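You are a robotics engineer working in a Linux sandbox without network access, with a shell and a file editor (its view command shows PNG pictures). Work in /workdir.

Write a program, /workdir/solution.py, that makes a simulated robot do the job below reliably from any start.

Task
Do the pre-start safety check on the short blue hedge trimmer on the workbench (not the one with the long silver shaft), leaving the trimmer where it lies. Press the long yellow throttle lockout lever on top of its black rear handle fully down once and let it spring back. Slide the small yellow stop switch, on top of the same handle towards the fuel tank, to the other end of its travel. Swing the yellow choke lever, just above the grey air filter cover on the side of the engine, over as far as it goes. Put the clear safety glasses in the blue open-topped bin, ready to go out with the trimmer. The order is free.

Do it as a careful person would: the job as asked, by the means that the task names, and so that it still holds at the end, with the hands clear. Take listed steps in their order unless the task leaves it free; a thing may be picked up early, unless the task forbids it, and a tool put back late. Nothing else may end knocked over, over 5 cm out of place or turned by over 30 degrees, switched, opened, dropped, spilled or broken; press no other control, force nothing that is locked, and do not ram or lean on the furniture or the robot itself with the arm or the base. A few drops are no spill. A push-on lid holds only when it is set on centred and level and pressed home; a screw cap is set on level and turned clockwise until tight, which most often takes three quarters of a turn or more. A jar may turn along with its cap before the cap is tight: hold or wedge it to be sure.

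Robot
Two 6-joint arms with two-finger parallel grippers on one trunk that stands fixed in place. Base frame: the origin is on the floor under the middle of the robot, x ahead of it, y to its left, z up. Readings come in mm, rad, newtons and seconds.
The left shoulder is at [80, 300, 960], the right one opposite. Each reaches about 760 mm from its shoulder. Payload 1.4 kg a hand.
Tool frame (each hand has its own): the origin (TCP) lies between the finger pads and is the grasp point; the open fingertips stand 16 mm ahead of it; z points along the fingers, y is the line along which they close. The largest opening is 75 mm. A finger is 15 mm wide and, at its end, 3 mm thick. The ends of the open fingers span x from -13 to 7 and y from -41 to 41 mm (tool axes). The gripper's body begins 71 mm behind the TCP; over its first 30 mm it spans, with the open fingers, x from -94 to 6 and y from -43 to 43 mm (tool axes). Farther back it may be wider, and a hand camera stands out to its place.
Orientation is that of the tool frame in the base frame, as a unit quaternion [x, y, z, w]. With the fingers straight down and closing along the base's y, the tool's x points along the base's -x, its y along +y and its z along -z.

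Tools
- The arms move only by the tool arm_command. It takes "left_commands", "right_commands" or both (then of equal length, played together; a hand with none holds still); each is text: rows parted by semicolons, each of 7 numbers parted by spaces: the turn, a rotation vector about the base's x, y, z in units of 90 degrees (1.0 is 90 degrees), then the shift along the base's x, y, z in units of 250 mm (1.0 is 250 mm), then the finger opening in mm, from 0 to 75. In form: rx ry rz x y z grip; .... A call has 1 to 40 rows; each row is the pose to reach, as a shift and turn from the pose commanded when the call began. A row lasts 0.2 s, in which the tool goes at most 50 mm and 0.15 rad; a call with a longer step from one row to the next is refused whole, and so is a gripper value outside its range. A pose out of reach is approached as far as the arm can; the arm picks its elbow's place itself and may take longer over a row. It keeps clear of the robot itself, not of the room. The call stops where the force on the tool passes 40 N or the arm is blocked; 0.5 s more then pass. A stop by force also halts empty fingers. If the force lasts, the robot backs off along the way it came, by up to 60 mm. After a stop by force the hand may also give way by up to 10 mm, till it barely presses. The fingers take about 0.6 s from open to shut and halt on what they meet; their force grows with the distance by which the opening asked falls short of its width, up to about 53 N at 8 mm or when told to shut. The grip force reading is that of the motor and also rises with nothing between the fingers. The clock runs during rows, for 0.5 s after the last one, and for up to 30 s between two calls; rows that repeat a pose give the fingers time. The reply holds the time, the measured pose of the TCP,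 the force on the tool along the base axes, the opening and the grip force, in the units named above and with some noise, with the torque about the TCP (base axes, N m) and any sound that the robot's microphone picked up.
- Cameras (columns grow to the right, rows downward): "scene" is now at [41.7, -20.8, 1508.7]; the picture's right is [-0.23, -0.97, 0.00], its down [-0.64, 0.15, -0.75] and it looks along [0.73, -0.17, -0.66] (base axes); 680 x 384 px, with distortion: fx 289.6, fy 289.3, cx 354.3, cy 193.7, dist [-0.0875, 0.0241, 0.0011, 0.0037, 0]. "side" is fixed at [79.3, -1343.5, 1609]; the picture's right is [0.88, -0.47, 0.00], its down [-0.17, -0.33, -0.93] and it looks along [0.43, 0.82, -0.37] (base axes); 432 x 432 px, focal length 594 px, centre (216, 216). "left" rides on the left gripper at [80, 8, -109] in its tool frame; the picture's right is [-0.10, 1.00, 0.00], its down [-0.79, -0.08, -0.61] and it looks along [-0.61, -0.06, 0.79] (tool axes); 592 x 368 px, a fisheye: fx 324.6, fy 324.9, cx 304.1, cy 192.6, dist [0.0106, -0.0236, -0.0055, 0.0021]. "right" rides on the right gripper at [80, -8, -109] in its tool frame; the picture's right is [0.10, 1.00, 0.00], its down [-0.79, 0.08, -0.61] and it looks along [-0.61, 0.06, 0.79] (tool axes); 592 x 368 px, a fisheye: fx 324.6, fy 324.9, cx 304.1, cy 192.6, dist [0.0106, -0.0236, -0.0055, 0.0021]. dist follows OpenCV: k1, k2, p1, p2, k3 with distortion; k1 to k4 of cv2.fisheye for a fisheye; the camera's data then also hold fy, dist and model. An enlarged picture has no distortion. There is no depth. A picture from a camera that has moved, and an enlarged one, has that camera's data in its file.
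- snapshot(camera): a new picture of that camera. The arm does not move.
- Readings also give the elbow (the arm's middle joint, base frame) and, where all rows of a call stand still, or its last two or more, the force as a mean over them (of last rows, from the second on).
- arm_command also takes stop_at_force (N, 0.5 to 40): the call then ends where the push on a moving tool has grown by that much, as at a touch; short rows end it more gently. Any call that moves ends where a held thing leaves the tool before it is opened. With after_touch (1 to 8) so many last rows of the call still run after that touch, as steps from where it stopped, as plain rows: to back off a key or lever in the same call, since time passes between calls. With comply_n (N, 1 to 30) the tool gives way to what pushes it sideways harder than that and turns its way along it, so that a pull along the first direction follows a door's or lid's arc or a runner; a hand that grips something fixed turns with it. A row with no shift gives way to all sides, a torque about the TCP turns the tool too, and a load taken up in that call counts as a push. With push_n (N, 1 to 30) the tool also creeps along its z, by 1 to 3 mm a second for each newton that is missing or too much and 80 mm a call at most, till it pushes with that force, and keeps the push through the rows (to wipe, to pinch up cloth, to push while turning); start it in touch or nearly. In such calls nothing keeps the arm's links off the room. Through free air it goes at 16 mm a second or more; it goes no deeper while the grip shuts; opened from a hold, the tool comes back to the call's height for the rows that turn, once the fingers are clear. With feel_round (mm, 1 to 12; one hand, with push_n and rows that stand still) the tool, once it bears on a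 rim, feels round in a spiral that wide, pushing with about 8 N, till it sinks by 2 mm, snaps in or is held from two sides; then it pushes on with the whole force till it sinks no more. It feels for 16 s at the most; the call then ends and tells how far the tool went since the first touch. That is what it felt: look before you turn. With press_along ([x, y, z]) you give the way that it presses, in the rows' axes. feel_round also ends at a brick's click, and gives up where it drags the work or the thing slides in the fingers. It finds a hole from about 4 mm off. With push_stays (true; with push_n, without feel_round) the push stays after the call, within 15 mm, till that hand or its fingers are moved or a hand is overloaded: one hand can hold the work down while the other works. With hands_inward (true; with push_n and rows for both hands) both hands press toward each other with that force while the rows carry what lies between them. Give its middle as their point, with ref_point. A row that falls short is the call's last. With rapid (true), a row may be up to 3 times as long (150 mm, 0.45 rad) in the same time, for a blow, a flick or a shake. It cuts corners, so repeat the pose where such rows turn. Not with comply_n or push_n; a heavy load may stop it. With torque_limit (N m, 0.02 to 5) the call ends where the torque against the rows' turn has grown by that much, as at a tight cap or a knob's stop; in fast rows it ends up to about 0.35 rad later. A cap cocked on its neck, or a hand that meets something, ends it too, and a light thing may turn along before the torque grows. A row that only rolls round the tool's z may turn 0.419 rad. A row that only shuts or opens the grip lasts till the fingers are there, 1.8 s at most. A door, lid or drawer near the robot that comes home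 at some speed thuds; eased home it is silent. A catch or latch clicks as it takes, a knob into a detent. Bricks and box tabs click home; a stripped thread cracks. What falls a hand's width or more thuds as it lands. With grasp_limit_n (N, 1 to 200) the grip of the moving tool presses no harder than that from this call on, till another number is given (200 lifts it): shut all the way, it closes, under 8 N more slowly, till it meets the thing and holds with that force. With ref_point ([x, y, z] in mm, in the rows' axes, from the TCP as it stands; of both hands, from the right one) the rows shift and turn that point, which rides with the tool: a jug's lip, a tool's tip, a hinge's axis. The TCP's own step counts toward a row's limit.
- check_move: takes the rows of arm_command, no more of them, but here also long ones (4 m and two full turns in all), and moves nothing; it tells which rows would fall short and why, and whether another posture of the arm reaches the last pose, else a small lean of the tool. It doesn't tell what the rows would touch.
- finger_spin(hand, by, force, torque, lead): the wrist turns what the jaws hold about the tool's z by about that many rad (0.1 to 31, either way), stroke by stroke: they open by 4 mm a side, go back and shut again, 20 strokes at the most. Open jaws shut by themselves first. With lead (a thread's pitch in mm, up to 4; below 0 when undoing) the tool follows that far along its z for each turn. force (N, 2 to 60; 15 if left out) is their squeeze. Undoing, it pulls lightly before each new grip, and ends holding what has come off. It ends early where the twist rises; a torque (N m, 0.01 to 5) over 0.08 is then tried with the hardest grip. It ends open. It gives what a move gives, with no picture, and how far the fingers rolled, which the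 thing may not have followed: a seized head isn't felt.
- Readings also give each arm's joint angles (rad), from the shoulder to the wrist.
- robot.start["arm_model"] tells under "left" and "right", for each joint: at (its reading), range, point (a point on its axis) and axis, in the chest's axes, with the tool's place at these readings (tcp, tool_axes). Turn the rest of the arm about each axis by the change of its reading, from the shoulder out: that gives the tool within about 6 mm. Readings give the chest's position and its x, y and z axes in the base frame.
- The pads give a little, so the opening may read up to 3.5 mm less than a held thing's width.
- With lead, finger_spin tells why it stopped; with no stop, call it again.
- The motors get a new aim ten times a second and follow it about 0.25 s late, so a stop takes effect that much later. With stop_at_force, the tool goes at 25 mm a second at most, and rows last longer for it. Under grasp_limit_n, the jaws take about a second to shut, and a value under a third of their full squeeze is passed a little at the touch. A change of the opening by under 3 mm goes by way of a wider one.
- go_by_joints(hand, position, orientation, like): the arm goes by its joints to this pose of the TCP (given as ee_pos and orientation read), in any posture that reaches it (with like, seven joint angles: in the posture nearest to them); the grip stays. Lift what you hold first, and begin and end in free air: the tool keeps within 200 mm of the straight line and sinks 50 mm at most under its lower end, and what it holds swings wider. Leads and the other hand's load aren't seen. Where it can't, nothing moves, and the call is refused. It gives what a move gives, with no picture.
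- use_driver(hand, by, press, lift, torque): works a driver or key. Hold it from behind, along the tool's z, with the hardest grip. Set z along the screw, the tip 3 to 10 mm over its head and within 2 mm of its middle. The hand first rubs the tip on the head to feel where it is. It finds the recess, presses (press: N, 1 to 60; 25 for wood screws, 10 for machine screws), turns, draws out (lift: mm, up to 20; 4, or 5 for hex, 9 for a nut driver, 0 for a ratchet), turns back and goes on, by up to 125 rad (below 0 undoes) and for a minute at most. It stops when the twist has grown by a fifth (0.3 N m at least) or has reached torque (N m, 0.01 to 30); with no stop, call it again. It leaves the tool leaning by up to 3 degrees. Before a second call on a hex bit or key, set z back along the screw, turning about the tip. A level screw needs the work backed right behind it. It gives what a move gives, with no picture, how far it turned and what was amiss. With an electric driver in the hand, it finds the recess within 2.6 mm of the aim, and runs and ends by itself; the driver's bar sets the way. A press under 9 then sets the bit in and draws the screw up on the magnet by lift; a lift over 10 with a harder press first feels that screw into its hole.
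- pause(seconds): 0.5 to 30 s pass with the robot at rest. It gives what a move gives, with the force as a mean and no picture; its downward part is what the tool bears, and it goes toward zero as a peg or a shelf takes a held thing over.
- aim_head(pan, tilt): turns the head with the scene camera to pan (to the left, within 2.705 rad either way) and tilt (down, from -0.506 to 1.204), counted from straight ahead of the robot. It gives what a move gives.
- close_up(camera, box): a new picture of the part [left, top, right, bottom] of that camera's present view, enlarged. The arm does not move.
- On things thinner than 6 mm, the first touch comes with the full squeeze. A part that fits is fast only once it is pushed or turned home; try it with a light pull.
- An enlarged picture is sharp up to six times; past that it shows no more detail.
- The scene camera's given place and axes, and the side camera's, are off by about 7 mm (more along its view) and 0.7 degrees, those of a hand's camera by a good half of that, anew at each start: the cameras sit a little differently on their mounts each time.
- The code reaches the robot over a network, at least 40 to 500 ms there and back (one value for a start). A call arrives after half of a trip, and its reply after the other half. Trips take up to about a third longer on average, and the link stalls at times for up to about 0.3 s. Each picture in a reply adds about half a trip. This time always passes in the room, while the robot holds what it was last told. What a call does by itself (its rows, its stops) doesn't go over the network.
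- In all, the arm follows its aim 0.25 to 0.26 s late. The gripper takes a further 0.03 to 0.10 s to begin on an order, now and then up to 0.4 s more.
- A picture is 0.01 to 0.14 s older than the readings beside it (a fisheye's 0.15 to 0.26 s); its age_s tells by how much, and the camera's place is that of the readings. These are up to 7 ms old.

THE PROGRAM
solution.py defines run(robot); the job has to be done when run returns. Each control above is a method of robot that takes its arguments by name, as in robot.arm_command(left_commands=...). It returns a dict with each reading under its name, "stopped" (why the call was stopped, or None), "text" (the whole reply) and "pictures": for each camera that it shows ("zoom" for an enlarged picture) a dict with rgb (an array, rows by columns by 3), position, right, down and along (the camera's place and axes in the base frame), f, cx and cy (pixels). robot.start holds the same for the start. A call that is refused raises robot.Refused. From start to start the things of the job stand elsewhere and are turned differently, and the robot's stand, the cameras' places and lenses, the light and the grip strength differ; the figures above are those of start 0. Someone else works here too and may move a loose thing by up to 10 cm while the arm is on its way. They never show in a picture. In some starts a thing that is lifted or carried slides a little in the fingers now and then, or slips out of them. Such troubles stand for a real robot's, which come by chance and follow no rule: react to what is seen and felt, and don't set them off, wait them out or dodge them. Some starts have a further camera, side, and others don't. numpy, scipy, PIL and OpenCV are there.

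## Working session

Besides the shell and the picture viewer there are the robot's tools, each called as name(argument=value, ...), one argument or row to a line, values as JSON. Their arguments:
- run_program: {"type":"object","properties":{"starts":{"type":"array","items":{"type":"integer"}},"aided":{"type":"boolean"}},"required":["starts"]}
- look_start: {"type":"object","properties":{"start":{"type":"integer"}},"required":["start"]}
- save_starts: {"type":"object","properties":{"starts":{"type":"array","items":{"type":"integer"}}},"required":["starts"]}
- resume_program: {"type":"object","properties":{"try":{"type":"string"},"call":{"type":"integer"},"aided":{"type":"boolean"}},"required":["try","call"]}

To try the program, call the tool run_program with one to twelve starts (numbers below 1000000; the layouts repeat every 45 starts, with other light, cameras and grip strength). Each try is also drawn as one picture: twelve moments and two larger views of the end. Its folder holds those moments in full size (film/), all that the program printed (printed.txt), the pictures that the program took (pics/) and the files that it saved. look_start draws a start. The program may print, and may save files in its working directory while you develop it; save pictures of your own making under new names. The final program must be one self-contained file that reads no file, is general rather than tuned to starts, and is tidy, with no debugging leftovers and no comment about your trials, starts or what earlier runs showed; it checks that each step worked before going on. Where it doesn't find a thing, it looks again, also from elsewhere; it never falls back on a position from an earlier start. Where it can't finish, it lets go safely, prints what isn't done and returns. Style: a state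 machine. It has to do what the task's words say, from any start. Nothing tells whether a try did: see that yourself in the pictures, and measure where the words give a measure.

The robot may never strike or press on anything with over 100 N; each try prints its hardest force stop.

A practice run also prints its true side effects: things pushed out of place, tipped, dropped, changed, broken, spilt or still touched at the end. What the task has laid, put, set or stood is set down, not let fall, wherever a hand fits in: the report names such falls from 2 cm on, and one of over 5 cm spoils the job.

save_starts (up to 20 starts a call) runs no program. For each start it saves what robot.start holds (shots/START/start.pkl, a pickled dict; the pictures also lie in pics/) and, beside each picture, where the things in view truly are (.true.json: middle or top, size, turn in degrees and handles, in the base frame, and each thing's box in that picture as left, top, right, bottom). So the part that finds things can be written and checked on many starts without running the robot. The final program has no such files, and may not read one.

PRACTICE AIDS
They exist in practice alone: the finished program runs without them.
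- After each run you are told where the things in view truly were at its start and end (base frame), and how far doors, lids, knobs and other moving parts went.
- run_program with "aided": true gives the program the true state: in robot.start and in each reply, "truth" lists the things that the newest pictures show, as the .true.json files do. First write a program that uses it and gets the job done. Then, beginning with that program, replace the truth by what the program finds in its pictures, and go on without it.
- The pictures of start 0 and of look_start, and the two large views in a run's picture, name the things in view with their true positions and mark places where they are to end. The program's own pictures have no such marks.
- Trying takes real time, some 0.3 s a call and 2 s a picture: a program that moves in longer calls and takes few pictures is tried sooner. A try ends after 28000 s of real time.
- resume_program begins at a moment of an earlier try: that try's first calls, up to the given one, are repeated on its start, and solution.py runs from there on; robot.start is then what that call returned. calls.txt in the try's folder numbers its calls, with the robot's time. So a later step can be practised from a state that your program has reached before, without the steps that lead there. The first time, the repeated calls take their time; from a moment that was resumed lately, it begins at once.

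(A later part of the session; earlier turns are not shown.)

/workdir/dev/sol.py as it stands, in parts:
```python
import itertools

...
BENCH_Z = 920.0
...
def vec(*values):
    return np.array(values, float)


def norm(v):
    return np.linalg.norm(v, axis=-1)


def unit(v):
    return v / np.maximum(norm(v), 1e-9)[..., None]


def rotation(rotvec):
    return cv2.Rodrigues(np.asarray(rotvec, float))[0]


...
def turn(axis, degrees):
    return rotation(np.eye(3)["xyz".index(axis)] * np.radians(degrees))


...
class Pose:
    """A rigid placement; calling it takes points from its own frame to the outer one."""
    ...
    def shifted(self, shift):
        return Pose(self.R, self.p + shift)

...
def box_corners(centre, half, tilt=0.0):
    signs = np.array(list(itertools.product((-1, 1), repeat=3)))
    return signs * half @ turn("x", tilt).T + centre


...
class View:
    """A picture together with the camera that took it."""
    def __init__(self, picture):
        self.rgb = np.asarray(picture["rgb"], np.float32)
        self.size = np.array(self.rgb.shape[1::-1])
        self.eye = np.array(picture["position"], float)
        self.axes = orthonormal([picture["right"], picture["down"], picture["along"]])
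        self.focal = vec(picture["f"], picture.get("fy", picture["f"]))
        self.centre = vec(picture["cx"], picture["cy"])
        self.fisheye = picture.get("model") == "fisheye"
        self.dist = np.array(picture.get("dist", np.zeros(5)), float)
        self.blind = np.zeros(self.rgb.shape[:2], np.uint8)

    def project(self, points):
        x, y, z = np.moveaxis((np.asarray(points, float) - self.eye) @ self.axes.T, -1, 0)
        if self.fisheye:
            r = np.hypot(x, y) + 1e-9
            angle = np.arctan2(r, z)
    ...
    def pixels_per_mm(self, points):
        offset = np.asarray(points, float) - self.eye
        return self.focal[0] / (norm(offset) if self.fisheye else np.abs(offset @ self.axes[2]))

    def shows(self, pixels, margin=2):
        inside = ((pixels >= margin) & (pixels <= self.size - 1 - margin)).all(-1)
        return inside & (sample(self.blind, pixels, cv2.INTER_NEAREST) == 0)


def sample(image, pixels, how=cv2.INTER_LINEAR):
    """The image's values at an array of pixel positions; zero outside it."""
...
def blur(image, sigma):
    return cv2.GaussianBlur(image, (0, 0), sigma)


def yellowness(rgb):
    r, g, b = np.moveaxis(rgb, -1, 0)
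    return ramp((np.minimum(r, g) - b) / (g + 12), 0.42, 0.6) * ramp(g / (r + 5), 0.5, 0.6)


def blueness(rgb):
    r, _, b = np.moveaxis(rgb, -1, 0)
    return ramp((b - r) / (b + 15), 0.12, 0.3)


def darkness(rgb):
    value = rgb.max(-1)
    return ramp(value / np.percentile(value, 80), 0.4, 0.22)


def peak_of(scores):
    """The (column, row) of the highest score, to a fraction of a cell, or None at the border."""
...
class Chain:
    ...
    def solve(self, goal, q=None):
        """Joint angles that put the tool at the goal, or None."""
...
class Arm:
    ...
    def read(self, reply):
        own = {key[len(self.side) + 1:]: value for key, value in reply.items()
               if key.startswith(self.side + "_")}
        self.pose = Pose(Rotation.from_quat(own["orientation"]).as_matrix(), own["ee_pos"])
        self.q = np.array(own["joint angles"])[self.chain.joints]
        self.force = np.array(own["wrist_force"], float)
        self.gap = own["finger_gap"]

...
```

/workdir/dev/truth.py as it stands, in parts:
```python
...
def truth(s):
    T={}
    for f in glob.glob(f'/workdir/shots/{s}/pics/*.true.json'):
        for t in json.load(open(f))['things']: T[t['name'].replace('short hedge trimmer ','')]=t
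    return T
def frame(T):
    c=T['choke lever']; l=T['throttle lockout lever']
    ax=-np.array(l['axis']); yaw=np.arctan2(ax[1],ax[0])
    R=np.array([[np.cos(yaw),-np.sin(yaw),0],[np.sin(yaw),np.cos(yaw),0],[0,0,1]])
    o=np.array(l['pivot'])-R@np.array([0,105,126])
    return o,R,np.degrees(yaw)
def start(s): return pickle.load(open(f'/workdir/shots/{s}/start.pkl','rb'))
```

```bash
cd /workdir && cat dev/src/30_arm.py dev/build.sh dev/e5.py dev/truth.py dev/mont.py
```

```text
# ---------------------------------------------------------------- arms

TIP = vec(6.0, 0.0, 16.0)    # the lower corner of the shut fingertips, in the tool frame


def hand_spheres(gap):
    """The hand as spheres [x, y, z, radius] in the tool frame."""
    finger = [(13, [1], 3), (0, [3, -9], 3), (-15, [2, -12, -24], 6),
              (-35, [-3, -25, -45], 11), (-58, [-8, -35, -60, -80], 15)]
    spheres = [[x, side * (gap / 2 + half), z, half + 1]
               for z, xs, half in finger for x in xs for side in (-1, 1)]
    spheres += [[x, y, -86, 20] for x in (-78, -44, -10) for y in (-32, 0, 32)]
    spheres += [[-44, 0, z, 36] for z in (-120, -150, -180, -215, -245)]
    spheres += [[80, 0, -112, 26], [45, 0, -118, 14], [15, 0, -118, 14]]
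    return np.array(spheres, float)


class Chain:
    """The kinematics of one arm."""

    def __init__(self, start, side):
        model = start["arm_model"][side]
        chest = Pose(np.transpose(start["chest axes"]), start["chest position"])
        self.joints = np.flatnonzero(norm(np.array(model["axis"])) > 0.5)
        self.rest = np.array(model["at"])[self.joints]
        self.limits = np.array(model["range"])[self.joints] + [0.05, -0.05]
        self.points = chest(model["point"])[self.joints]
        self.axes = unit(np.array(model["axis"])[self.joints] @ chest.R.T)
        self.tool = chest @ Pose(orthonormal(np.transpose(model["tool_axes"])), model["tcp"])
        self.base = self.points[0]

    def forward(self, q):
        """The tool's pose, and a point on and the direction of each joint's axis."""
        moved, points, axes = Pose(np.eye(3), np.zeros(3)), [], []
        for point, axis, angle in zip(self.points, self.axes, q - self.rest):
            points.append(moved(point))
            axes.append(moved.R @ axis)
            moved = moved.turned(rotation(axes[-1] * angle), points[-1])
        return moved @ self.tool, np.array(points), np.array(axes)

    def solve(self, goal, q=None):
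        """Joint angles that put the tool at the goal, or None."""
        q = self.rest if q is None else q
        for _ in range(30):
            tool, points, axes = self.forward(q)
            error = np.r_[goal.p - tool.p, 200 * cv2.Rodrigues(goal.R @ tool.R.T)[0].ravel()]
            if np.abs(error).max() < 0.3:
                return q
            jacobian = np.vstack([np.cross(axes, tool.p - points).T, 200 * axes.T])
            step = np.linalg.solve(jacobian.T @ jacobian + 60 * np.eye(6), jacobian.T @ error)
            q = np.clip(q + step * min(1, 0.5 / np.abs(step).max()), *self.limits.T)
        return None


def between(a, b, share):
    return Pose(rotation(rotvec_of(b.R @ a.R.T) * share) @ a.R, a.p + (b.p - a.p) * share)


def rows_needed(a, b, step):
    return max(norm(b.p - a.p) / step, norm(rotvec_of(b.R @ a.R.T)) / min(0.13, step / 150))


class Arm:
    """One arm with its gripper and camera; poses are given as the readings give them."""

    def __init__(self, robot, side):
        self.robot, self.side = robot, side
        self.chain = Chain(robot.start, side)
        self.read(robot.start)
        self.grip = float(np.clip(self.gap, 0, 75))

    def read(self, reply):
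        own = {key[len(self.side) + 1:]: value for key, value in reply.items()
               if key.startswith(self.side + "_")}
        self.pose = Pose(Rotation.from_quat(own["orientation"]).as_matrix(), own["ee_pos"])
        self.q = np.array(own["joint angles"])[self.chain.joints]
        self.force = np.array(own["wrist_force"], float)
        self.gap = own["finger_gap"]

    def play(self, poses, grip=None, **options):
        """Runs the poses as rows. Returns why the arm was stopped, or None."""
        self.grip = self.grip if grip is None else grip
        origin = self.pose
        for first in range(0, len(poses), 40):
            part = poses[first:first + 40]
            rows = [np.r_[rotvec_of(pose.R @ origin.R.T) / (np.pi / 2), (pose.p - origin.p) / 250,
                          self.grip] for pose in part]
            text = "; ".join(" ".join(f"{value:.5f}" for value in row) for row in rows)
            reply = self.robot.arm_command(**{self.side + "_commands": text}, **options)
            self.read(reply)
            self.reply = reply  #DEV
            if "out of reach" in reply["text"]: print([l for l in reply["text"].split("\n") if "out of reach" in l])  #DEV
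            if reply["stopped"]:
                return reply["stopped"]
            origin = part[-1]
        return None

    def move(self, *goals, step=35, hold=0, **options):
        """Straight through the goals, at most `step` mm a row."""
        poses = [self.pose]
        for goal in goals:
            start = poses[-1]
            count = max(1, int(np.ceil(rows_needed(start, goal, step))))
            poses += [between(start, goal, (i + 1) / count) for i in range(count)]
        return self.play(poses[1:] + poses[-1:] * hold, **options)

    def swing(self, *postures, **options):
        """Through the joint postures, evenly by the joints."""
        poses, q = [], self.q
        for goal in postures:
            coarse = [self.chain.forward(q + (goal - q) * share)[0] for share in np.linspace(0, 1, 9)]
            count = max(1, int(np.ceil(8 * max(rows_needed(a, b, 40)
                                               for a, b in zip(coarse, coarse[1:])))))
            poses += [self.chain.forward(q + (goal - q) * (i + 1) / count)[0] for i in range(count)]
            q = goal
        return self.play(poses, **options)

    def look(self):
        """A picture from the hand's camera, with the part that the hand covers marked blind."""
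        view = View(self.robot.snapshot(camera=self.side)["pictures"][self.side])
        mask_hand(view, self.pose, self.gap)
        return view


def mask_hand(view, tool, gap):
    finger = vec([7, 0, 16], [-5, 0, 16], [7, 3, 16], [7, 11, -15], [7, 0, -50], [7, 30, -50],
                 [-75, 0, -50], [-75, 30, -50])
    parts = [(finger + [0, gap / 2, 0]) * [1, side, 1] for side in (-1, 1)]
    parts.append(box_corners([-44, 0, -62], [52, 34 + gap / 2, 12]))
    for corners in parts:
        hull = cv2.convexHull(view.project(tool(corners)).round().astype(np.int32))
        cv2.fillConvexPoly(view.blind, hull, 1)
        cv2.polylines(view.blind, [hull], True, 1, 12)
#!/bin/bash
# usage: build.sh [experiment.py]  (keeps #DEV lines)   |   build.sh final
cd /workdir/dev
if [ "$1" = final ]; then cat src/*.py | grep -v '#DEV' > ../solution.py
else cat src/*.py $1 > ../solution.py; fi
cat src/*.py > sol.py
python3 -m py_compile ../solution.py


import pickle
def truth_frame(things):
    T={t['name'].replace('short hedge trimmer ',''):t for t in things}
    l=T['throttle lockout lever']; R=turn('z',bearing(-np.array(l['axis'])))
    return Pose(R,np.array(l['pivot'])-R@[0,105,126]),T
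def zoom(robot,name,view,P,half):
    u,v=view.project(P); w,h=view.size; hv=half*h/w
    u=np.clip(u,half,w-half); v=np.clip(v,hv,h-hv)
    return robot.close_up(camera=name,box=[int(u-half),int(v-hv),int(u+half),int(v+hv)])['pictures']['zoom']
def park_pose(arm,az):
    return Pose(tool_axes(az,55),np.r_[(arm.chain.base+turn('z',az)@[250,0,0])[:2],1150])
def at_tip(R,tip): return Pose(R,tip-R@TIP)
def run(robot):
    tr=robot.start['truth']; 
    things=tr if isinstance(tr,list) else tr['things']
    F,T=truth_frame(things); S=[]
    A={s:Arm(robot,s) for s in('left','right')}
    for s,a in A.items():
        a.move(Pose(a.pose.R,np.r_[a.pose.p[:2]-[15,0],1010]))
        az=bearing(a.pose.p-a.chain.base); q1=a.chain.solve(park_pose(a,az),a.q); q2=a.chain.solve(park_pose(a,F.yaw+(75 if s=='left' else -85)),q1)
        a.swing(q1,q2)
    def add(kind,pic,**k): S.append(dict(kind=kind,pic=pic,F=(F.R,F.p),**k))
    pic=robot.snapshot(camera='scene')['pictures']['scene']; v=View(pic); add('scene',pic,T=T)
    k=v.pixels_per_mm(F.p)
    add('all',zoom(robot,'scene',v,F([0,-20,100]),300*k)); add('handle',zoom(robot,'scene',v,F([0,100,85]),160*k)); add('engine',zoom(robot,'scene',v,F([-50,-80,120]),160*k))
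    add('glasses',zoom(robot,'scene',v,T['safety glasses']['centre'],160*k),T=T); add('bin',zoom(robot,'scene',v,T['parts bin']['centre'],260*k),T=T)
    a=A['left'] if abs(F.yaw)<20 else A['right']
    def best(tip,h,dips):
        for d in dips:
            g=at_tip(tool_axes(F.yaw+h,d),F(tip)); q=a.chain.solve(g)
            if q is not None: return g,q
    def shot(kind):
        pic=robot.snapshot(camera=a.side)['pictures'][a.side]; add(kind,pic,tool=(a.pose.R,a.pose.p),gap=a.gap,q=a.q,side=a.side)
    az=bearing(F([0,100,0])-a.chain.base)
    tip=F([-260,100,110]); az2=bearing(tip-a.chain.base); qc=a.chain.solve(at_tip(tool_axes(F.yaw,75),tip))
    a.swing(a.chain.solve(park_pose(a,az2)),qc,grip=75); shot('cal')
    add('calz',robot.close_up(camera=a.side,box=[184,120,424,220])['pictures']['zoom'],tool=(a.pose.R,a.pose.p),gap=a.gap,side=a.side)
    h=(az-F.yaw)/2; a.swing(a.chain.solve(park_pose(a,az2)))
    g,q=best([0,150,165],h,range(30,4,-5)); a.swing(a.chain.solve(g.shifted(F.R@[-70,0,30]),q),grip=0); shot('h_far'); a.move(g); shot('h_near')
    a.move(g.shifted(F.R@[-5,-50,5])); shot('h_near')
    a.move(g.shifted(F.R@[-120,-50,30]))
    for h0 in (-8,-15,-22,-30):
        b=best([-70,-131,146],h0,range(25,4,-5))
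        if b: break
    if b:
        g,q=b; a.swing(a.chain.solve(g.shifted(F.R@[-90,10,25]),q),grip=42); shot('c_far'); a.move(g.shifted(F.R@[-25,3,15])); shot('c_near')
        b=best([-110,-110,160],-45,range(25,4,-5))
        if b: a.move(b[0]); shot('c_turn')
    pickle.dump(S,open('S.pkl','wb'))
import pickle,json,numpy as np,glob
def truth(s):
    T={}
    for f in glob.glob(f'/workdir/shots/{s}/pics/*.true.json'):
        for t in json.load(open(f))['things']: T[t['name'].replace('short hedge trimmer ','')]=t
    return T
def frame(T):
    c=T['choke lever']; l=T['throttle lockout lever']
    ax=-np.array(l['axis']); yaw=np.arctan2(ax[1],ax[0])
    R=np.array([[np.cos(yaw),-np.sin(yaw),0],[np.sin(yaw),np.cos(yaw),0],[0,0,1]])
    o=np.array(l['pivot'])-R@np.array([0,105,126])
    return o,R,np.degrees(yaw)
def start(s): return pickle.load(open(f'/workdir/shots/{s}/start.pkl','rb'))
import sys,glob
from PIL import Image
# usage: mont.py cols scale files...
cols=int(sys.argv[1]); sc=float(sys.argv[2]); fs=sys.argv[3:]
ims=[Image.open(f).convert('RGB') for f in fs]; w=max(i.width for i in ims); h=max(i.height for i in ims)
W=Image.new('RGB',(w*cols,h*((len(ims)+cols-1)//cols)))
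for i,m in enumerate(ims): W.paste(m,((i%cols)*w,(i//cols)*h))
W=W.resize((int(W.width*sc),int(W.height*sc)),Image.LANCZOS); W.save('/workdir/dev/v.png'); print(W.size)
```

```bash
cd /workdir/dev && cat screws.py shp.py; sed -n 1,80p lib2.py; ls ../runs/011_start2 ../runs/011_start2/pics
```

```text
from lib0 import *
exec(open('lib1.py').read())
import pickle,sys
from scipy.optimize import least_squares
C=pickle.load(open('cams2.pkl','rb'))
def pin(c,P):
    X=(np.reshape(P,(-1,3))-c['position'])@np.array([c['right'],c['down'],c['along']]).T; return X[:,:2]/X[:,2:]*c['f']+[c['cx'],c['cy']]
def find(c,P,r,sg,W=6,s=3):
    n=int((W+1.7*r)*s); g=np.arange(-n,n+1)/s; U,V=np.meshgrid(g,g); Q=P+np.stack([0*U,U,V],-1)
    uv=pin(c,Q).astype(np.float32).reshape(*U.shape,2); H,Wd=c['rgb'].shape[:2]
    if uv.min()<0 or uv[...,0].max()>Wd-1 or uv[...,1].max()>H-1: return None
    im=cv2.remap(np.log(c['rgb'].max(2).astype(np.float32)+10),uv[...,0],uv[...,1],cv2.INTER_LINEAR)
    m=int(1.7*r*s); g=np.arange(-m,m+1)/s; d=np.hypot(*np.meshgrid(g,g)); T=(sg*np.clip((r-d)*2,-1,1)).astype(np.float32)
    cc=cv2.matchTemplate(im,T,cv2.TM_CCOEFF_NORMED); i,j=np.unravel_index(cc.argmax(),cc.shape)
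    if min(i,j)==0 or max(i,j)==len(cc)-1 or cc[i,j]<.6: return None
    di=.5*(cc[i-1,j]-cc[i+1,j])/(cc[i-1,j]-2*cc[i,j]+cc[i+1,j]); dj=.5*(cc[i,j-1]-cc[i,j+1])/(cc[i,j-1]-2*cc[i,j]+cc[i,j+1])
    return pin(c,P+np.array([0,j+dj-(len(cc)-1)/2,i+di-(len(cc)-1)/2])/s)[0],cc[i,j]
seeds={'S1':([-13,217,81],3.8,1),'S2':([-13,194.5,19],3.8,1),'S3':([-13,90,20.5],2.6,1),'S4':([-20,27.5,28],4.6,1),'S5':([-20,-2,29],4.6,1),'S6':([-13,45,90],2.6,1),'S7':([-13,105.5,134],2.4,1),'S8':([-13,87,137],3.6,1),
'D1':([-55,-168,183],3,-1),'D2':([-55,-177,142],3,-1),'D3':([-55,-179,72],3,-1),'D4':([-55,-44,156],3,-1)}
if __name__=='__main__':
  out={}
  for n,(P,r,sg) in seeds.items():
    P=np.array(P,float)
    for W in (9,6,3,2):
        ob=[(c,f) for c in C for f in [find(c,P,r,sg,W)] if f is not None]
        if len(ob)<3: break
        res=lambda P:np.concatenate([(pin(c,P)[0]-f[0])/c['f']*np.linalg.norm(P-c['position']) for c,f in ob])
        P=least_squares(res,P,loss='cauchy',f_scale=W/6).x
    print(n,len(ob),P,np.median(abs(res(P))).round(2),np.median([f[1] for c,f in ob]).round(2)); out[n]=P
  pickle.dump(out,open('screws.pkl','wb'))
from lib0 import *
exec(open('lib1.py').read())
import pickle,sys,itertools
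from scipy.optimize import least_squares
from screws import pin
def box(c,h,ang=0):
    return np.array(list(itertools.product((-1,1),repeat=3)))*h@rotv([np.radians(ang),0,0]).T+c
def cyl(c,r,hh):
    a=np.arange(24)*np.pi/12; return np.array([[r*np.cos(t),r*np.sin(t),z] for z in(-hh,hh) for t in a])+c
SH={'choke':(lambda p:(box(p[:3],p[3:6]),1.3),[-66,-134,157,9,13,4]),
    'cap':(lambda p:(cyl(p[:3],p[3],p[4]),.8),[-2,2,150,23.5,10]),
    'knob':(lambda p:(box(p[:3],p[3:6],p[6]),2.5),[-108,-129,112.6,2,1.5,11,-25]),
    'switch':(lambda p:(box(p[:3],p[3:6],-8.6),1.3),[-1,82.4,150.5,4,3.8,3])}
def outline(c,V,r):
    uv=pin(c,V); h=cv2.convexHull(uv.astype(np.float32),returnPoints=False).ravel(); mid=uv[h].mean(0); out=[]
    for i,j in zip(h,np.roll(h,-1)):
        e=uv[j]-uv[i]; L=np.linalg.norm(e); n=np.array([e[1],-e[0]])/L; n*=np.sign(n@(uv[i]-mid)); k=int(round(L/4))
        for t in (np.arange(k)+.5)/max(k,1): out.append((i,j,t,*n))
    return np.array(out)
def pts(c,V,r,O):
    P=V[O[:,0].astype(int)]*(1-O[:,2:3])+V[O[:,1].astype(int)]*O[:,2:3]; s=c['f']/((P-c['position'])@c['along'])
    return pin(c,P)+O[:,3:]*(r*s)[:,None],s
def measure(c,V,r,W):
    O=outline(c,V,r)
    if len(O)<4: return None
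    uv,s=pts(c,V,r,O); w=int(W*s.mean())+3; t=np.arange(-w,w+.1,.5); Q=(uv[:,None]+t[None,:,None]*O[:,None,3:]).astype(np.float32)
    pr=cv2.remap(c['rgb'].astype(np.float32),Q[...,0],Q[...,1],cv2.INTER_LINEAR,borderValue=(np.nan,)*3)
    y=np.minimum(pr[...,0],pr[...,1])-pr[...,2]; rel=y/(pr[...,1]+10)
    g=(y[:,:-8]-y[:,8:]); ok=(rel[:,:-8]>.55)&(rel[:,8:]<.4); g2=np.where(ok,y[:,3:-5]-y[:,5:-3],0); g2=np.nan_to_num(g2)
    k=g2.argmax(1); good=g2.max(1)>5
    return O[good],(uv+t[k+4][:,None]*O[:,3:])[good]
if __name__=='__main__':
  C=pickle.load(open('cams2.pkl','rb')); res={}
  for n,(f,p0) in SH.items():
    p=np.array(p0,float)
    for W in (5,3,2,1.5,1.5):
        V,r=f(p); ob=[(c,m) for c in C if abs(pin(c,p[:3])[0]-296).max()<280 for m in [measure(c,V,r,W)] if m is not None and len(m[0])>5]
        def rs(p):
            V,r=f(p); o=[]
            for c,(O,m) in ob:
                uv,s=pts(c,V,r,O); o.append(((uv-m)*O[:,3:]).sum(1)/s)
            return np.concatenate(o+[(p-p0)*.02])
        p=least_squares(rs,p,loss='cauchy',f_scale=W/5).x
    print(n,len(ob),p,np.median(abs(rs(p))).round(2)); res[n]=p
  pickle.dump(res,open('shapes.pkl','wb'))
def hand_spheres(gap):
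    S=[]
    for z,xs,t in [(13,[1],3),(0,[3,-9],3),(-15,[2,-12,-24],6),(-35,[-3,-25,-45],11),(-58,[-8,-35,-60,-80],15)]:
        for x in xs:
            for sg in (-1,1): S.append([x,sg*(gap/2+t),z,t+1])
    for x in (-78,-44,-10):
        for y in (-32,0,32): S.append([x,y,-86,20])
    for z in (-120,-150,-180,-215,-245): S.append([-44,0,z,38])
    S+= [[80,0,-112,26],[45,0,-118,14],[15,0,-118,14]]
    return np.array(S,float)
TBOX=np.array([[-62,62,-170,-30,0,190],[-50,50,-130,-30,0,210],[-80,0,-70,0,170,225],[-112,-55,-168,-82,0,140],[-85,-55,-168,-100,0,185],[-48,48,-40,48,0,153],[-16,16,45,235,0,150],[-125,125,-262,-205,0,212],[-70,70,-310,-170,0,160]],float)
def boxdist(P,B):
    d=np.maximum(B[None,:,0::2]-P[:,None],P[:,None]-B[None,:,1::2]); return (np.linalg.norm(np.maximum(d,0),axis=2)+np.minimum(d.max(2),0)).min(1)
def clearance(kin,q,gap,o,Rt):
    p,R,P,_=kin.fk(q); S=hand_spheres(gap); C=S[:,:3]@R.T+p; r=S[:,3]
    t=np.linspace(0,1,6)[:,None]; C=np.vstack([C,P[2]+t*(P[3]-P[2])]); r=np.r_[r,[40]*6]
    Cl=(C-o)@Rt
    return min((boxdist(Cl,TBOX)-r).min(),(Cl[:,2]-r).min()-45)
../runs/011_start2:
S.pkl
calls.txt
film
film.png
pics
printed.txt
solution.py

../runs/011_start2/pics:
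000_left.json
000_left.png
000_right.json
000_right.png
000_scene.json
000_scene.png
000_side.json
000_side.png
007_scene.json
007_scene.png
008_zoom.json
008_zoom.png
009_zoom.json
009_zoom.png
010_zoom.json
010_zoom.png
011_zoom.json
011_zoom.png
012_zoom.json
012_zoom.png
015_left.json
015_left.png
016_zoom.json
016_zoom.png
020_left.json
020_left.png
022_left.json
022_left.png
024_left.json
024_left.png
028_left.json
028_left.png
030_left.json
030_left.png
033_left.json
033_left.png
```

```bash
cd /workdir/dev && python3 - <<'E'
import pickle,numpy as np
from PIL import Image
for s in (2,5,40,18):
    S=pickle.load(open(f'../runs/011_start{s}/S.pkl','rb'))
    print(s,[(d['kind'],np.asarray(d['pic']['rgb']).shape[:2]) for d in S])
S=pickle.load(open(f'../runs/011_start2/S.pkl','rb'))
fs=[]
for i,d in enumerate(S[:6]):
    Image.fromarray(np.asarray(d['pic']['rgb']).astype('uint8')).save(f'/tmp/a{i}.png')
E
python3 mont.py 2 1.0 /tmp/a[0-5].png
```

```text
2 [('scene', (384, 680)), ('all', (385, 680)), ('handle', (385, 680)), ('engine', (385, 680)), ('glasses', (385, 680)), ('bin', (385, 680)), ('cal', (368, 592)), ('calz', (592, 592)), ('h_far', (368, 592)), ('h_near', (368, 592)), ('h_near', (368, 592)), ('c_far', (368, 592)), ('c_near', (368, 592)), ('c_turn', (368, 592))]
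5 [('scene', (384, 680)), ('all', (385, 680)), ('handle', (385, 680)), ('engine', (385, 680)), ('glasses', (385, 680)), ('bin', (385, 680)), ('cal', (368, 592)), ('calz', (592, 592)), ('h_far', (368, 592)), ('h_near', (368, 592)), ('h_near', (368, 592)), ('c_far', (368, 592)), ('c_near', (368, 592)), ('c_turn', (368, 592))]
40 [('scene', (384, 680)), ('all', (385, 680)), ('handle', (385, 680)), ('engine', (385, 680)), ('glasses', (385, 680)), ('bin', (385, 680)), ('cal', (368, 592)), ('calz', (592, 592)), ('h_far', (368, 592)), ('h_near', (368, 592)), ('h_near', (368, 592)), ('c_far', (368, 592)), ('c_near', (368, 592)), ('c_turn', (368, 592))]
18 [('scene', (384, 680)), ('all', (385, 680)), ('handle', (385, 680)), ('engine', (385, 680)), ('glasses', (385, 680)), ('bin', (385, 680)), ('cal', (368, 592)), ('calz', (592, 592)), ('h_far', (368, 592)), ('h_near', (368, 592)), ('h_near', (368, 592)), ('c_far', (368, 592)), ('c_near', (368, 592)), ('c_turn', (368, 592))]
(1360, 1155)
```

View /workdir/dev/v.png

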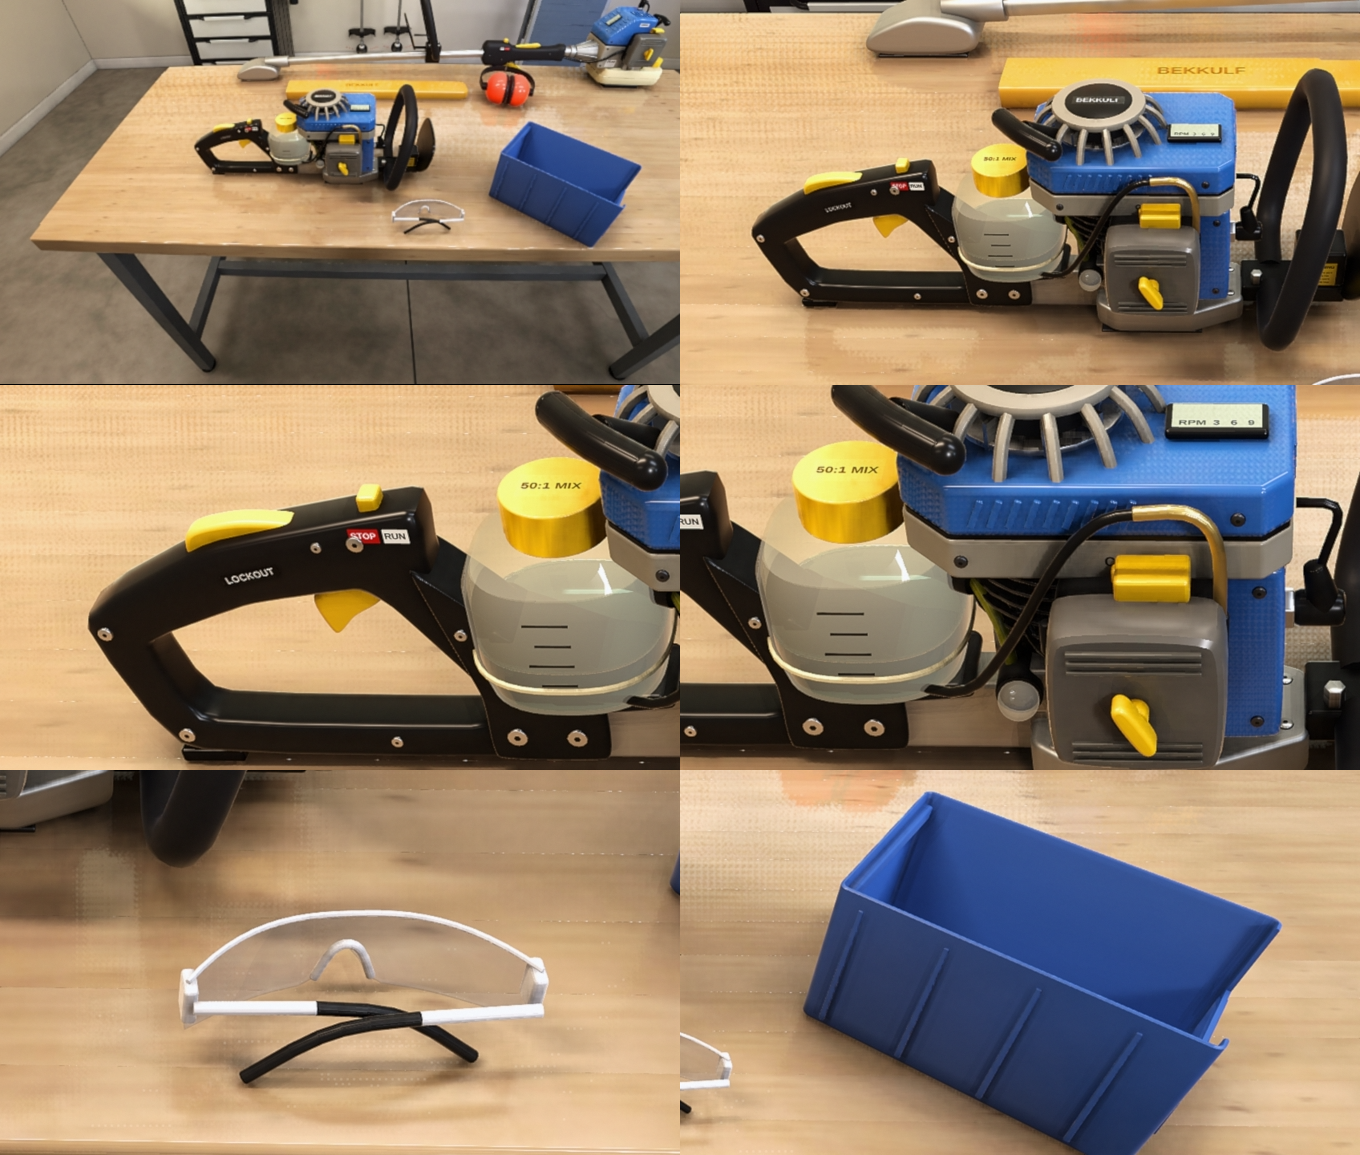

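```bash
cd /workdir/dev && python3 - <<'E'
import pickle,numpy as np
from PIL import Image
S=pickle.load(open(f'../runs/011_start2/S.pkl','rb'))
for i,d in enumerate(S[6:]):
    im=Image.fromarray(np.asarray(d['pic']['rgb']).astype('uint8')).rotate(180)
    if im.height>400: im=im.resize((368,368))
    im.save(f'/tmp/a{i}.png')
E
python3 mont.py 2 1.1 /tmp/a[0-7].png
```

```text
(1302, 1619)
```

View /workdir/dev/v.png

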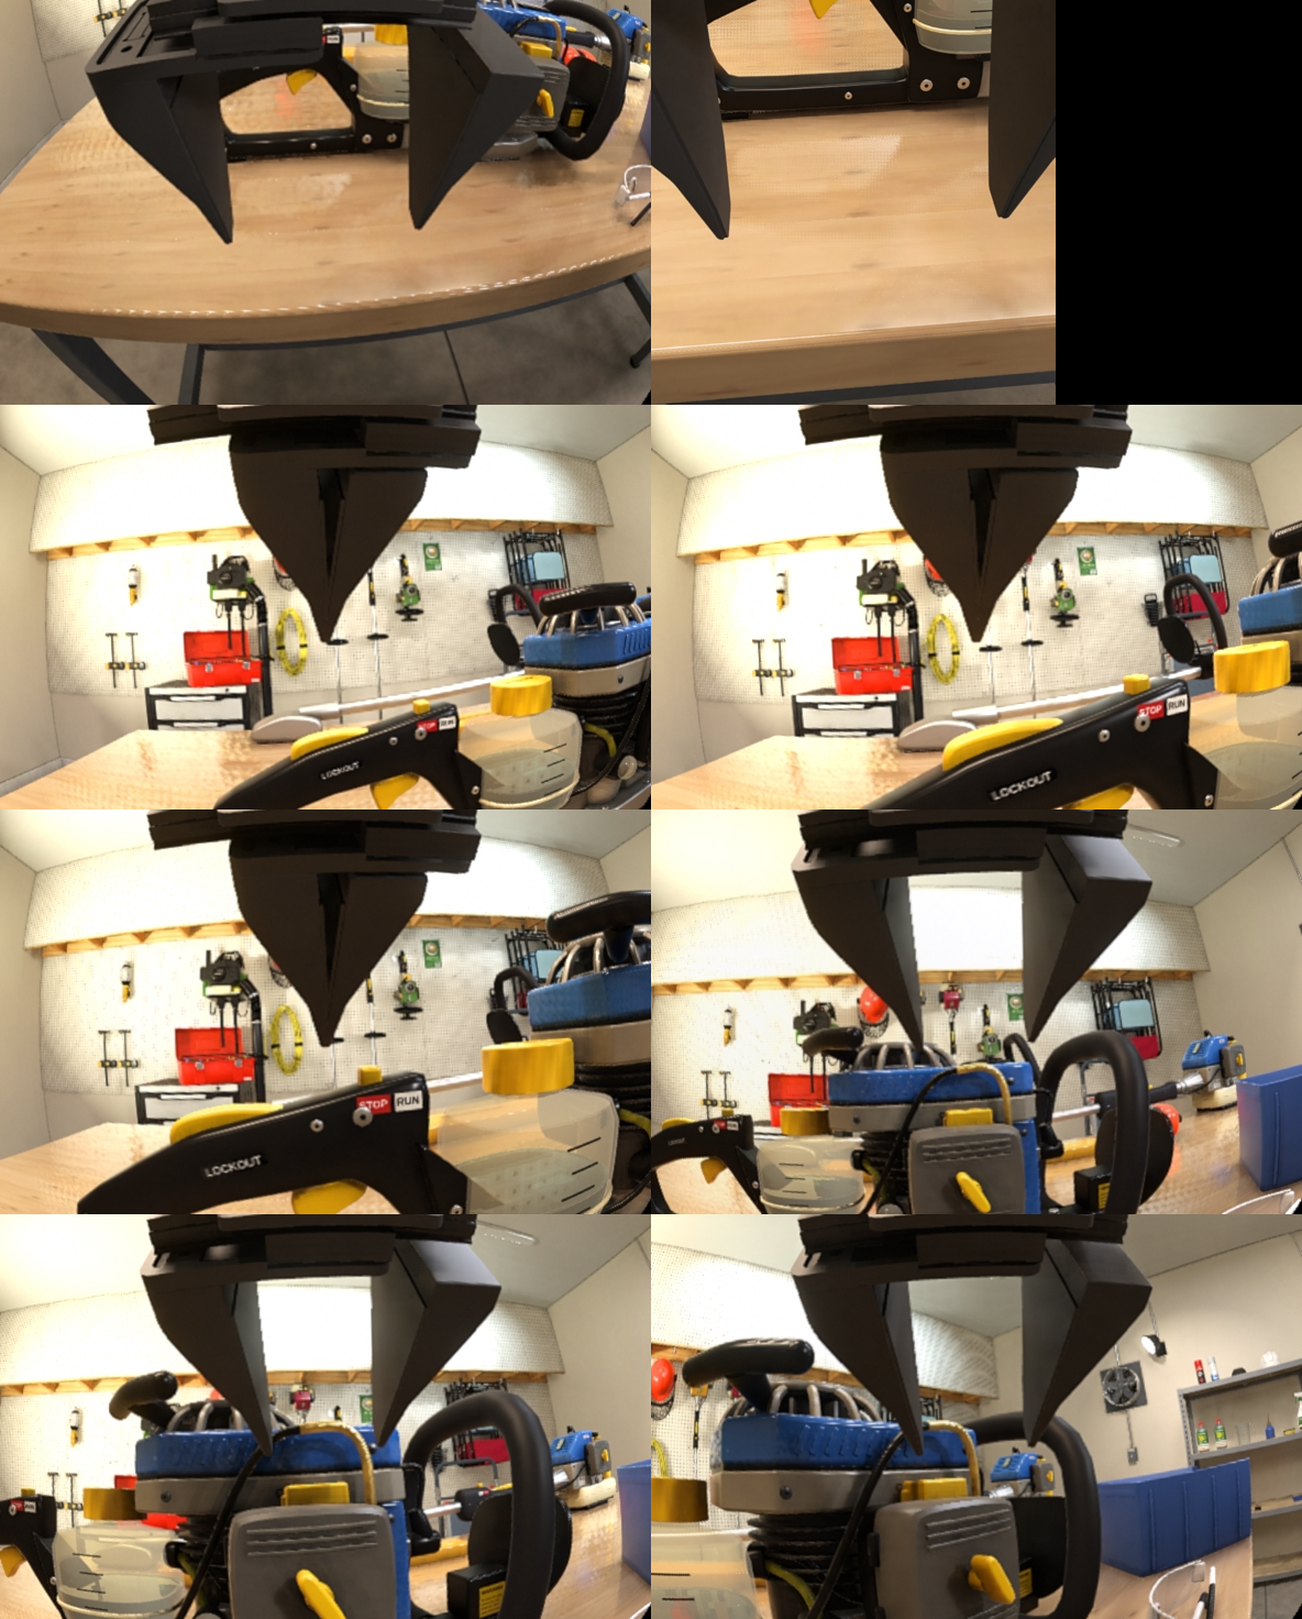

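```bash
cd /workdir/dev && cat > src/15_fit.py <<'E'


# ---------------------------------------------------------------- fitting models to pictures
#
# A "mark" is (image, points): the image is high where those points of a thing should show.
# A "cue" is a row [x, y, z, nu, nv, place, weight]: this point of the thing was seen at that
# place along the picture's direction (nu, nv).

def grid_of(*axes):
    return np.stack(np.meshgrid(*axes, indexing="ij"), -1).reshape(-1, len(axes))


def span(reach, step):
    return np.arange(-(reach // step), reach // step + 0.5) * step


def best_match(view, marks, pose, shifts, yaws=(0,)):
    """Tries the pose with every shift and yaw; returns the best one and its score (up to 1)."""
    best, top = pose, -np.inf
    for yaw in yaws:
        turned = Pose(turn("z", yaw) @ pose.R, pose.p)
        scores = np.mean([sample(image, view.project(turned(points) + shifts[:, None])).mean(1)
                          for image, points in marks], 0)
        if scores.max() > top:
            best, top = turned.shifted(shifts[scores.argmax()]), scores.max()
    return best, top


def search_bench(view, marks, pose, shifts, yaws, step):
    """As best_match, then closing in on the best placement from a grid `step` mm wide."""
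    pose, score = best_match(view, marks, pose, shifts, yaws)
    for size in (step / 2, step / 5):
        shifts = grid_of(span(3 * size, size), span(3 * size, size), [0])
        pose, score = best_match(view, marks, pose, shifts, span(3, 1) * size / step * 5)
    return pose, score


def outline(view, pose, corners, spacing=2.5):
    """Points on the silhouette of a convex part, with their outward directions in the picture."""
    pixels = view.project(pose(corners))
    hull = cv2.convexHull(pixels.astype(np.float32), returnPoints=False).ravel()
    starts, ends = corners[hull], corners[np.roll(hull, -1)]
    lengths = norm(pixels[np.roll(hull, -1)] - pixels[hull]) / view.pixels_per_mm(pose(starts))
    along = np.arange(spacing / 2, lengths.sum(), spacing)
    side = np.searchsorted(np.cumsum(lengths), along)
    share = 1 - (np.cumsum(lengths)[side] - along) / lengths[side]
    points = starts[side] + (ends - starts)[side] * share[:, None]
    return points, across(view, pose, points, unit(ends - starts)[side])


def across(view, pose, points, tangents):
    step = unit(view.project(pose(points + tangents)) - view.project(pose(points)))
    return step[:, ::-1] * [1, -1]


def line_cues(view, pose, points, normals, respond, reach, swell=0.0, weight=0.5):
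    """Looks along each normal for the peak of `respond`, which rates profiles of the picture."""
    if not len(points):
        return np.zeros((0, 7))
    scale = view.pixels_per_mm(pose(points))
    centres = view.project(pose(points)) + normals * (swell * scale)[:, None]
    pitch = max(0.5, np.median(scale) / 4)
    steps = span(reach * np.median(scale) + 7 * pitch, pitch)
    pixels = centres[:, None] + steps[:, None] * normals[:, None]
    rating = respond(pixels) * view.shows(pixels)
    rating = (rating * np.exp(-0.4 * (steps / steps[-1]) ** 2))[:, 5:-5]
    peak = rating[:, 1:-1].argmax(1)
    before, at, after = (rating[np.arange(len(peak)), peak + i] for i in range(3))
    found = (at > 1) & (at >= np.maximum(before, after))
    offset = steps[6 + peak] + pitch * 0.5 * (before - after) / np.minimum(before - 2 * at + after, -1e-6)
    place = (view.project(pose(points)) * normals).sum(1) + offset
    return np.c_[points, normals, place, np.full(len(place), weight)][found]


def edge_rating(strength, presence):
    """Rates the steps on a profile where a colour ends."""
    def respond(pixels):
        level, there = sample(strength, pixels), sample(presence, pixels)
        drop = np.roll(level, 2, 1) - np.roll(level, -2, 1)
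        return drop * (np.roll(there, 5, 1) - np.roll(there, -5, 1) > 0.4)
    return respond


def disc_cues(view, pose, discs, reach):
    """Finds bright or dark discs [x, y, z, radius, sign] that face along the thing's -x."""
    shade, cues = np.log(view.rgb.max(-1) + 10), []
    for *centre, radius, sign in discs:
        inner, outer = span(1.7 * radius, 1 / 3), span(1.7 * radius + reach + 0.7, 1 / 3)
        patch = grid_of([0], outer, outer).reshape(len(outer), len(outer), 3)
        pixels = view.project(pose(centre + patch))
        if not view.shows(pixels, 0).all():
            continue
        disc = sign * np.clip(2 * (radius - np.hypot(inner, inner[:, None])), -1, 1)
        scores = cv2.matchTemplate(sample(shade, pixels), disc.astype(np.float32), cv2.TM_CCOEFF_NORMED)
        peak = peak_of(scores)
        if peak is not None and scores.max() > 0.6:
            dz, dy = (peak - (len(scores) - 1) / 2) / 3
            u, v = view.project(pose(centre + vec(0, dy, dz)))
            cues += [[*centre, 1, 0, u, 2.5], [*centre, 0, 1, v, 2.5]]
    return np.reshape(cues, (-1, 7))


def misfit(view, pose, cues):
    """How far each cue lies from the model, in mm."""
    points = pose(cues[:, :3])
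    return ((view.project(points) * cues[:, 3:5]).sum(1) - cues[:, 5]) / view.pixels_per_mm(points)


def refine(view, pose, find_cues, reaches, pivot, slack):
    """Fits the pose to the picture, letting it go by about `slack` (mm, degrees) about the pivot.

    Returns the pose and the cues that agree with it."""
    spread = np.repeat([slack[0], np.radians(slack[1])], 3)

    def moved(change):
        return pose.turned(rotation(change[3:] * spread[3:]), pivot).shifted(change[:3] * spread[:3])

    change = np.zeros(6)
    for reach in reaches:
        cues = find_cues(view, moved(change), reach)
        if len(cues) < 6:
            return pose, cues[:0]
        for width in reach * vec(1, 0.5, 0.3, 0.25, 0.25):
            errors = misfit(view, moved(change), cues)
            slope = np.stack([misfit(view, moved(change + 0.01 * e), cues) - errors for e in np.eye(6)], 1) * 100
            weights = (cues[:, 6] / max(0.5, reach / 4)) ** 2 / (1 + (errors / width) ** 2) ** 2
            change -= np.linalg.solve(slope.T * weights @ slope + np.eye(6), slope.T * weights @ errors + change)
    return moved(change), cues[np.abs(misfit(view, moved(change), cues)) < reaches[-1] / 2]
E
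cat > src/20_trimmer.py <<'E'


# ---------------------------------------------------------------- the trimmer
#
# Its frame: origin on the bench under the fuel cap, y towards the rear handle, x away from the
# air filter's side.

SCREWS = vec([-14, 211, 75.5, 3.8, 1], [-14, 189.5, 15, 3.8, 1], [-14, 88.3, 15.2, 2.6, 1],
             [-20, 28.4, 22.8, 4.6, 1], [-20, -0.5, 23.2, 4.6, 1], [-14, 46.4, 83.5, 2.6, 1],
             [-14, 103.3, 127.3, 2.4, 1], [-14, 85, 130.5, 3.6, 1],
             [-55.5, -164.3, 169.7, 3, -1], [-48, -174, 131, 3, -1], [-46, -176, 62.4, 3, -1],
             [-53, -51, 146, 3, -1])
HANDLE_TOP = vec([62, 145], [85, 141.5], [100, 138], [118, 133.5], [150, 125], [170, 117])
LEVER_PIVOT, LEVER_TRAVEL = vec(0, 105, 126), 9.0
SWITCH_TRAVEL = 11 * unit(vec(0, -0.99, 0.15))
CHOKE_PIVOT, CHOKE_TRAVEL = vec(-58, -117, 147.5), 45.0


def prism(profile, half_width):
    return vec(*[[x, y, z] for y, z in profile for x in (-half_width, half_width)])


def cylinder(centre, radius, half_height):
    angles = np.radians(np.arange(0, 360, 10))
    return centre + vec(*[[radius * np.cos(a), radius * np.sin(a), z]
                          for a in angles for z in (-half_height, half_height)])


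def handle_top(y):
    return np.interp(y, *HANDLE_TOP.T)


YELLOW_PARTS = {    # the corners of each part's core and the radius by which it is rounded
    "cap": (cylinder([0, 0, 141.5], 23.3, 9.7), 0.8),
    "knob": (box_corners([-104, -125, 103], [3.6, 1.4, 11], -30), 2.5),
    "trigger": (prism([(88, 106), (112, 102), (107, 86)], 4), 1.5),
    "lever": (prism([(116, 131), (140, 132.5), (150, 131), (158.5, 128), (163, 123), (165, 117)], 4), 2.0),
    "switch": (box_corners([0, 81, 145], [4.6, 3.1, 2.3], -8.6), 1.3),
    "choke": (box_corners([-63, -131, 147.5], [8.1, 13.7, 3.7]), 1.3),
}


def part_pose(name, state):
    """Where a part sits in the trimmer after this share of its travel."""
    home = Pose(np.eye(3), np.zeros(3))
    if name == "lever":
        return home.turned(turn("x", -LEVER_TRAVEL * state), LEVER_PIVOT)
    if name == "choke":
        return home.turned(turn("z", -CHOKE_TRAVEL * state), CHOKE_PIVOT)
    return home.shifted(SWITCH_TRAVEL * state)


def part_cues(view, pose, name, state, reach):
    corners, radius = YELLOW_PARTS[name]
    points, normals = outline(view, pose, part_pose(name, state)(corners))
    if name in ("lever", "switch"):
        clear = points[:, 2] + radius > handle_top(points[:, 1]) + 2
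    else:
        clear = points[:, 2] < (99 if name == "trigger" else np.inf)
    return line_cues(view, pose, points[clear], normals[clear], view.yellow_edges, reach, radius)


def trimmer_cues(states):
    """The cues of the fixed parts and of the controls whose states are given."""
    def find(view, pose, reach):
        parts = {"cap": 0, "knob": 0, "trigger": 0, **states}
        return np.vstack([disc_cues(view, pose, SCREWS, reach)]
                         + [part_cues(view, pose, name, state, reach) for name, state in parts.items()])
    return find


def trimmer_marks(view, softness):
    def patch(xs, ys, zs):
        return grid_of(*(np.linspace(*ends) for ends in (xs, ys, zs)))

    yellow = vec([-22, 0, 141], [-18, 12, 141], [-18, -10, 141], [-106, -121, 110], [-106, -125, 103],
                 [-106, -129, 96], [-71, -123, 149], [-71, -136, 149], [-5, 140, 131], [-5, 153, 128],
                 [-5, 78, 146], [-5, 104, 95])
    black = vec([-14, 72, 120], [-14, 95, 118], [-14, 125, 118], [-14, 150, 108], [-14, 175, 95],
                [-14, 200, 70], [-14, 185, 35], [-14, 150, 22], [-14, 110, 22], [-14, 60, 30], [-14, 58, 85])
    blue = patch((-55, -55, 1), (-150, -45, 6), (165, 176, 2))
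    return [(blur(yellowness(view.rgb), softness), yellow), (blur(darkness(view.rgb), softness), black),
            (blur(blueness(view.rgb), softness), blue)]
E
python3 - <<'E'
import re
p='/workdir/dev/src/10_geom.py'; s=open(p).read()
s=s.replace('''        self.blind = np.zeros(self.rgb.shape[:2], np.uint8)
''','''        self.blind = np.zeros(self.rgb.shape[:2], np.uint8)

    @functools.cached_property
    def yellow_edges(self):
        return edge_rating((self.rgb[..., :2].min(-1) - self.rgb[..., 2]) / 12, yellowness(self.rgb))
''').replace('import itertools','import functools\nimport itertools')
open(p,'w').write(s)
E
./build.sh; cat > t1.py <<'E'
from sol import *
import pickle,time,truth as TT
for s in range(50):
    st=TT.start(s); v=View(st['pictures']['scene']); o,R,yaw=TT.frame(TT.truth(s)); t=time.time()
    m=trimmer_marks(v,2)
    P,sc=search_bench(v,m,Pose(np.eye(3),[0,0,BENCH_Z]),grid_of(np.arange(350,950,12),np.arange(-750,750,12),[0]),span(60,10),12)
    print(s,(P.p-o).round(0)[:2],round(P.yaw-yaw,1),round(sc,2),round(time.time()-t,1),end=' | ')
E
python3 t1.py
```

```text
0 [-4. -8.] 0.0 0.84 0.2 | 1 [8. 4.] 2.5 0.81 0.2 | 2 [-12.  -4.] 2.5 0.84 0.2 | 3 [6. 1.] 1.5 0.88 0.1 | 4 [-4. -6.] 0.0 0.86 0.2 | 5 [2. 0.] 1.0 0.87 0.1 | 6 [-6. -7.] 1.0 0.84 0.1 | 7 [4. 3.] 1.0 0.83 0.2 | 8 [22. 19.] 2.5 0.88 0.2 | 9 [ 2. -1.] 1.5 0.77 0.1 | 10 [18.  5.] 2.5 0.86 0.2 | 11 [24. -6.] 1.0 0.84 0.1 | 12 [14.  5.] 0.0 0.88 0.2 | 13 [-2.  1.] 1.5 0.82 0.1 | 14 [-6. -2.] 1.5 0.87 0.2 | 15 [2. 6.] 1.5 0.85 0.1 | 16 [14. -8.] 0.0 0.85 0.1 | 17 [ 2. -5.] 1.0 0.83 0.2 | 18 [11. 10.] 1.5 0.81 0.1 | 19 [4. 7.] 1.0 0.85 0.2 | 20 [22. 17.] 1.5 0.87 0.1 | 21 [ 4. 17.] 1.5 0.89 0.2 | 22 [22.  5.] 1.0 0.86 0.1 | 23 [ 0. -6.] 1.0 0.85 0.1 | 24 [-0. 11.] 1.0 0.83 0.1 | 25 [ 11.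 -10.] 1.0 0.89 0.2 | 26 [ 0. 14.] 2.5 0.85 0.2 | 27 [10.  5.] 1.5 0.87 0.2 | 28 [ 6. -5.] 1.0 0.82 0.1 | 29 [4. 3.] 0.5 0.84 0.2 | 30 [ 6. 11.] 1.5 0.79 0.2 | 31 [ 4. -7.] 1.0 0.85 0.2 | 32 [-16.   1.] 1.5 0.76 0.2 | 33 [22.  6.] 0.0 0.85 0.2 | 34 [20.  1.] 1.5 0.86 0.1 | 35 [16. -9.] 1.5 0.85 0.2 | 36 [20.  8.] 1.0 0.82 0.2 | 37 [44. 25.] 1.0 0.82 0.2 | 38 [ 1. 12.] 2.5 0.87 0.2 | 39 [-4. -7.] 0.0 0.84 0.1 | 40 [16. 10.] 1.0 0.88 0.2 | 41 [-0.  1.] 1.5 0.87 0.1 | 42 [8. 2.] 0.0 0.83 0.1 | 43 [-8. -5.] 1.0 0.84 0.2 | 44 [-3. -6.] 1.5 0.83 0.1 | 45 [-8.  8.] 2.5 0.81 0.2 | 46 [24. 20.] 1.5 0.76 0.1 | 47 [14. -6.] 1.0 0.8 0.1 | 48 [16.  3.] 1.0 0.84 0.1 | 49 [-10.  -4.] 0.0 0.83 0.2 | 
```

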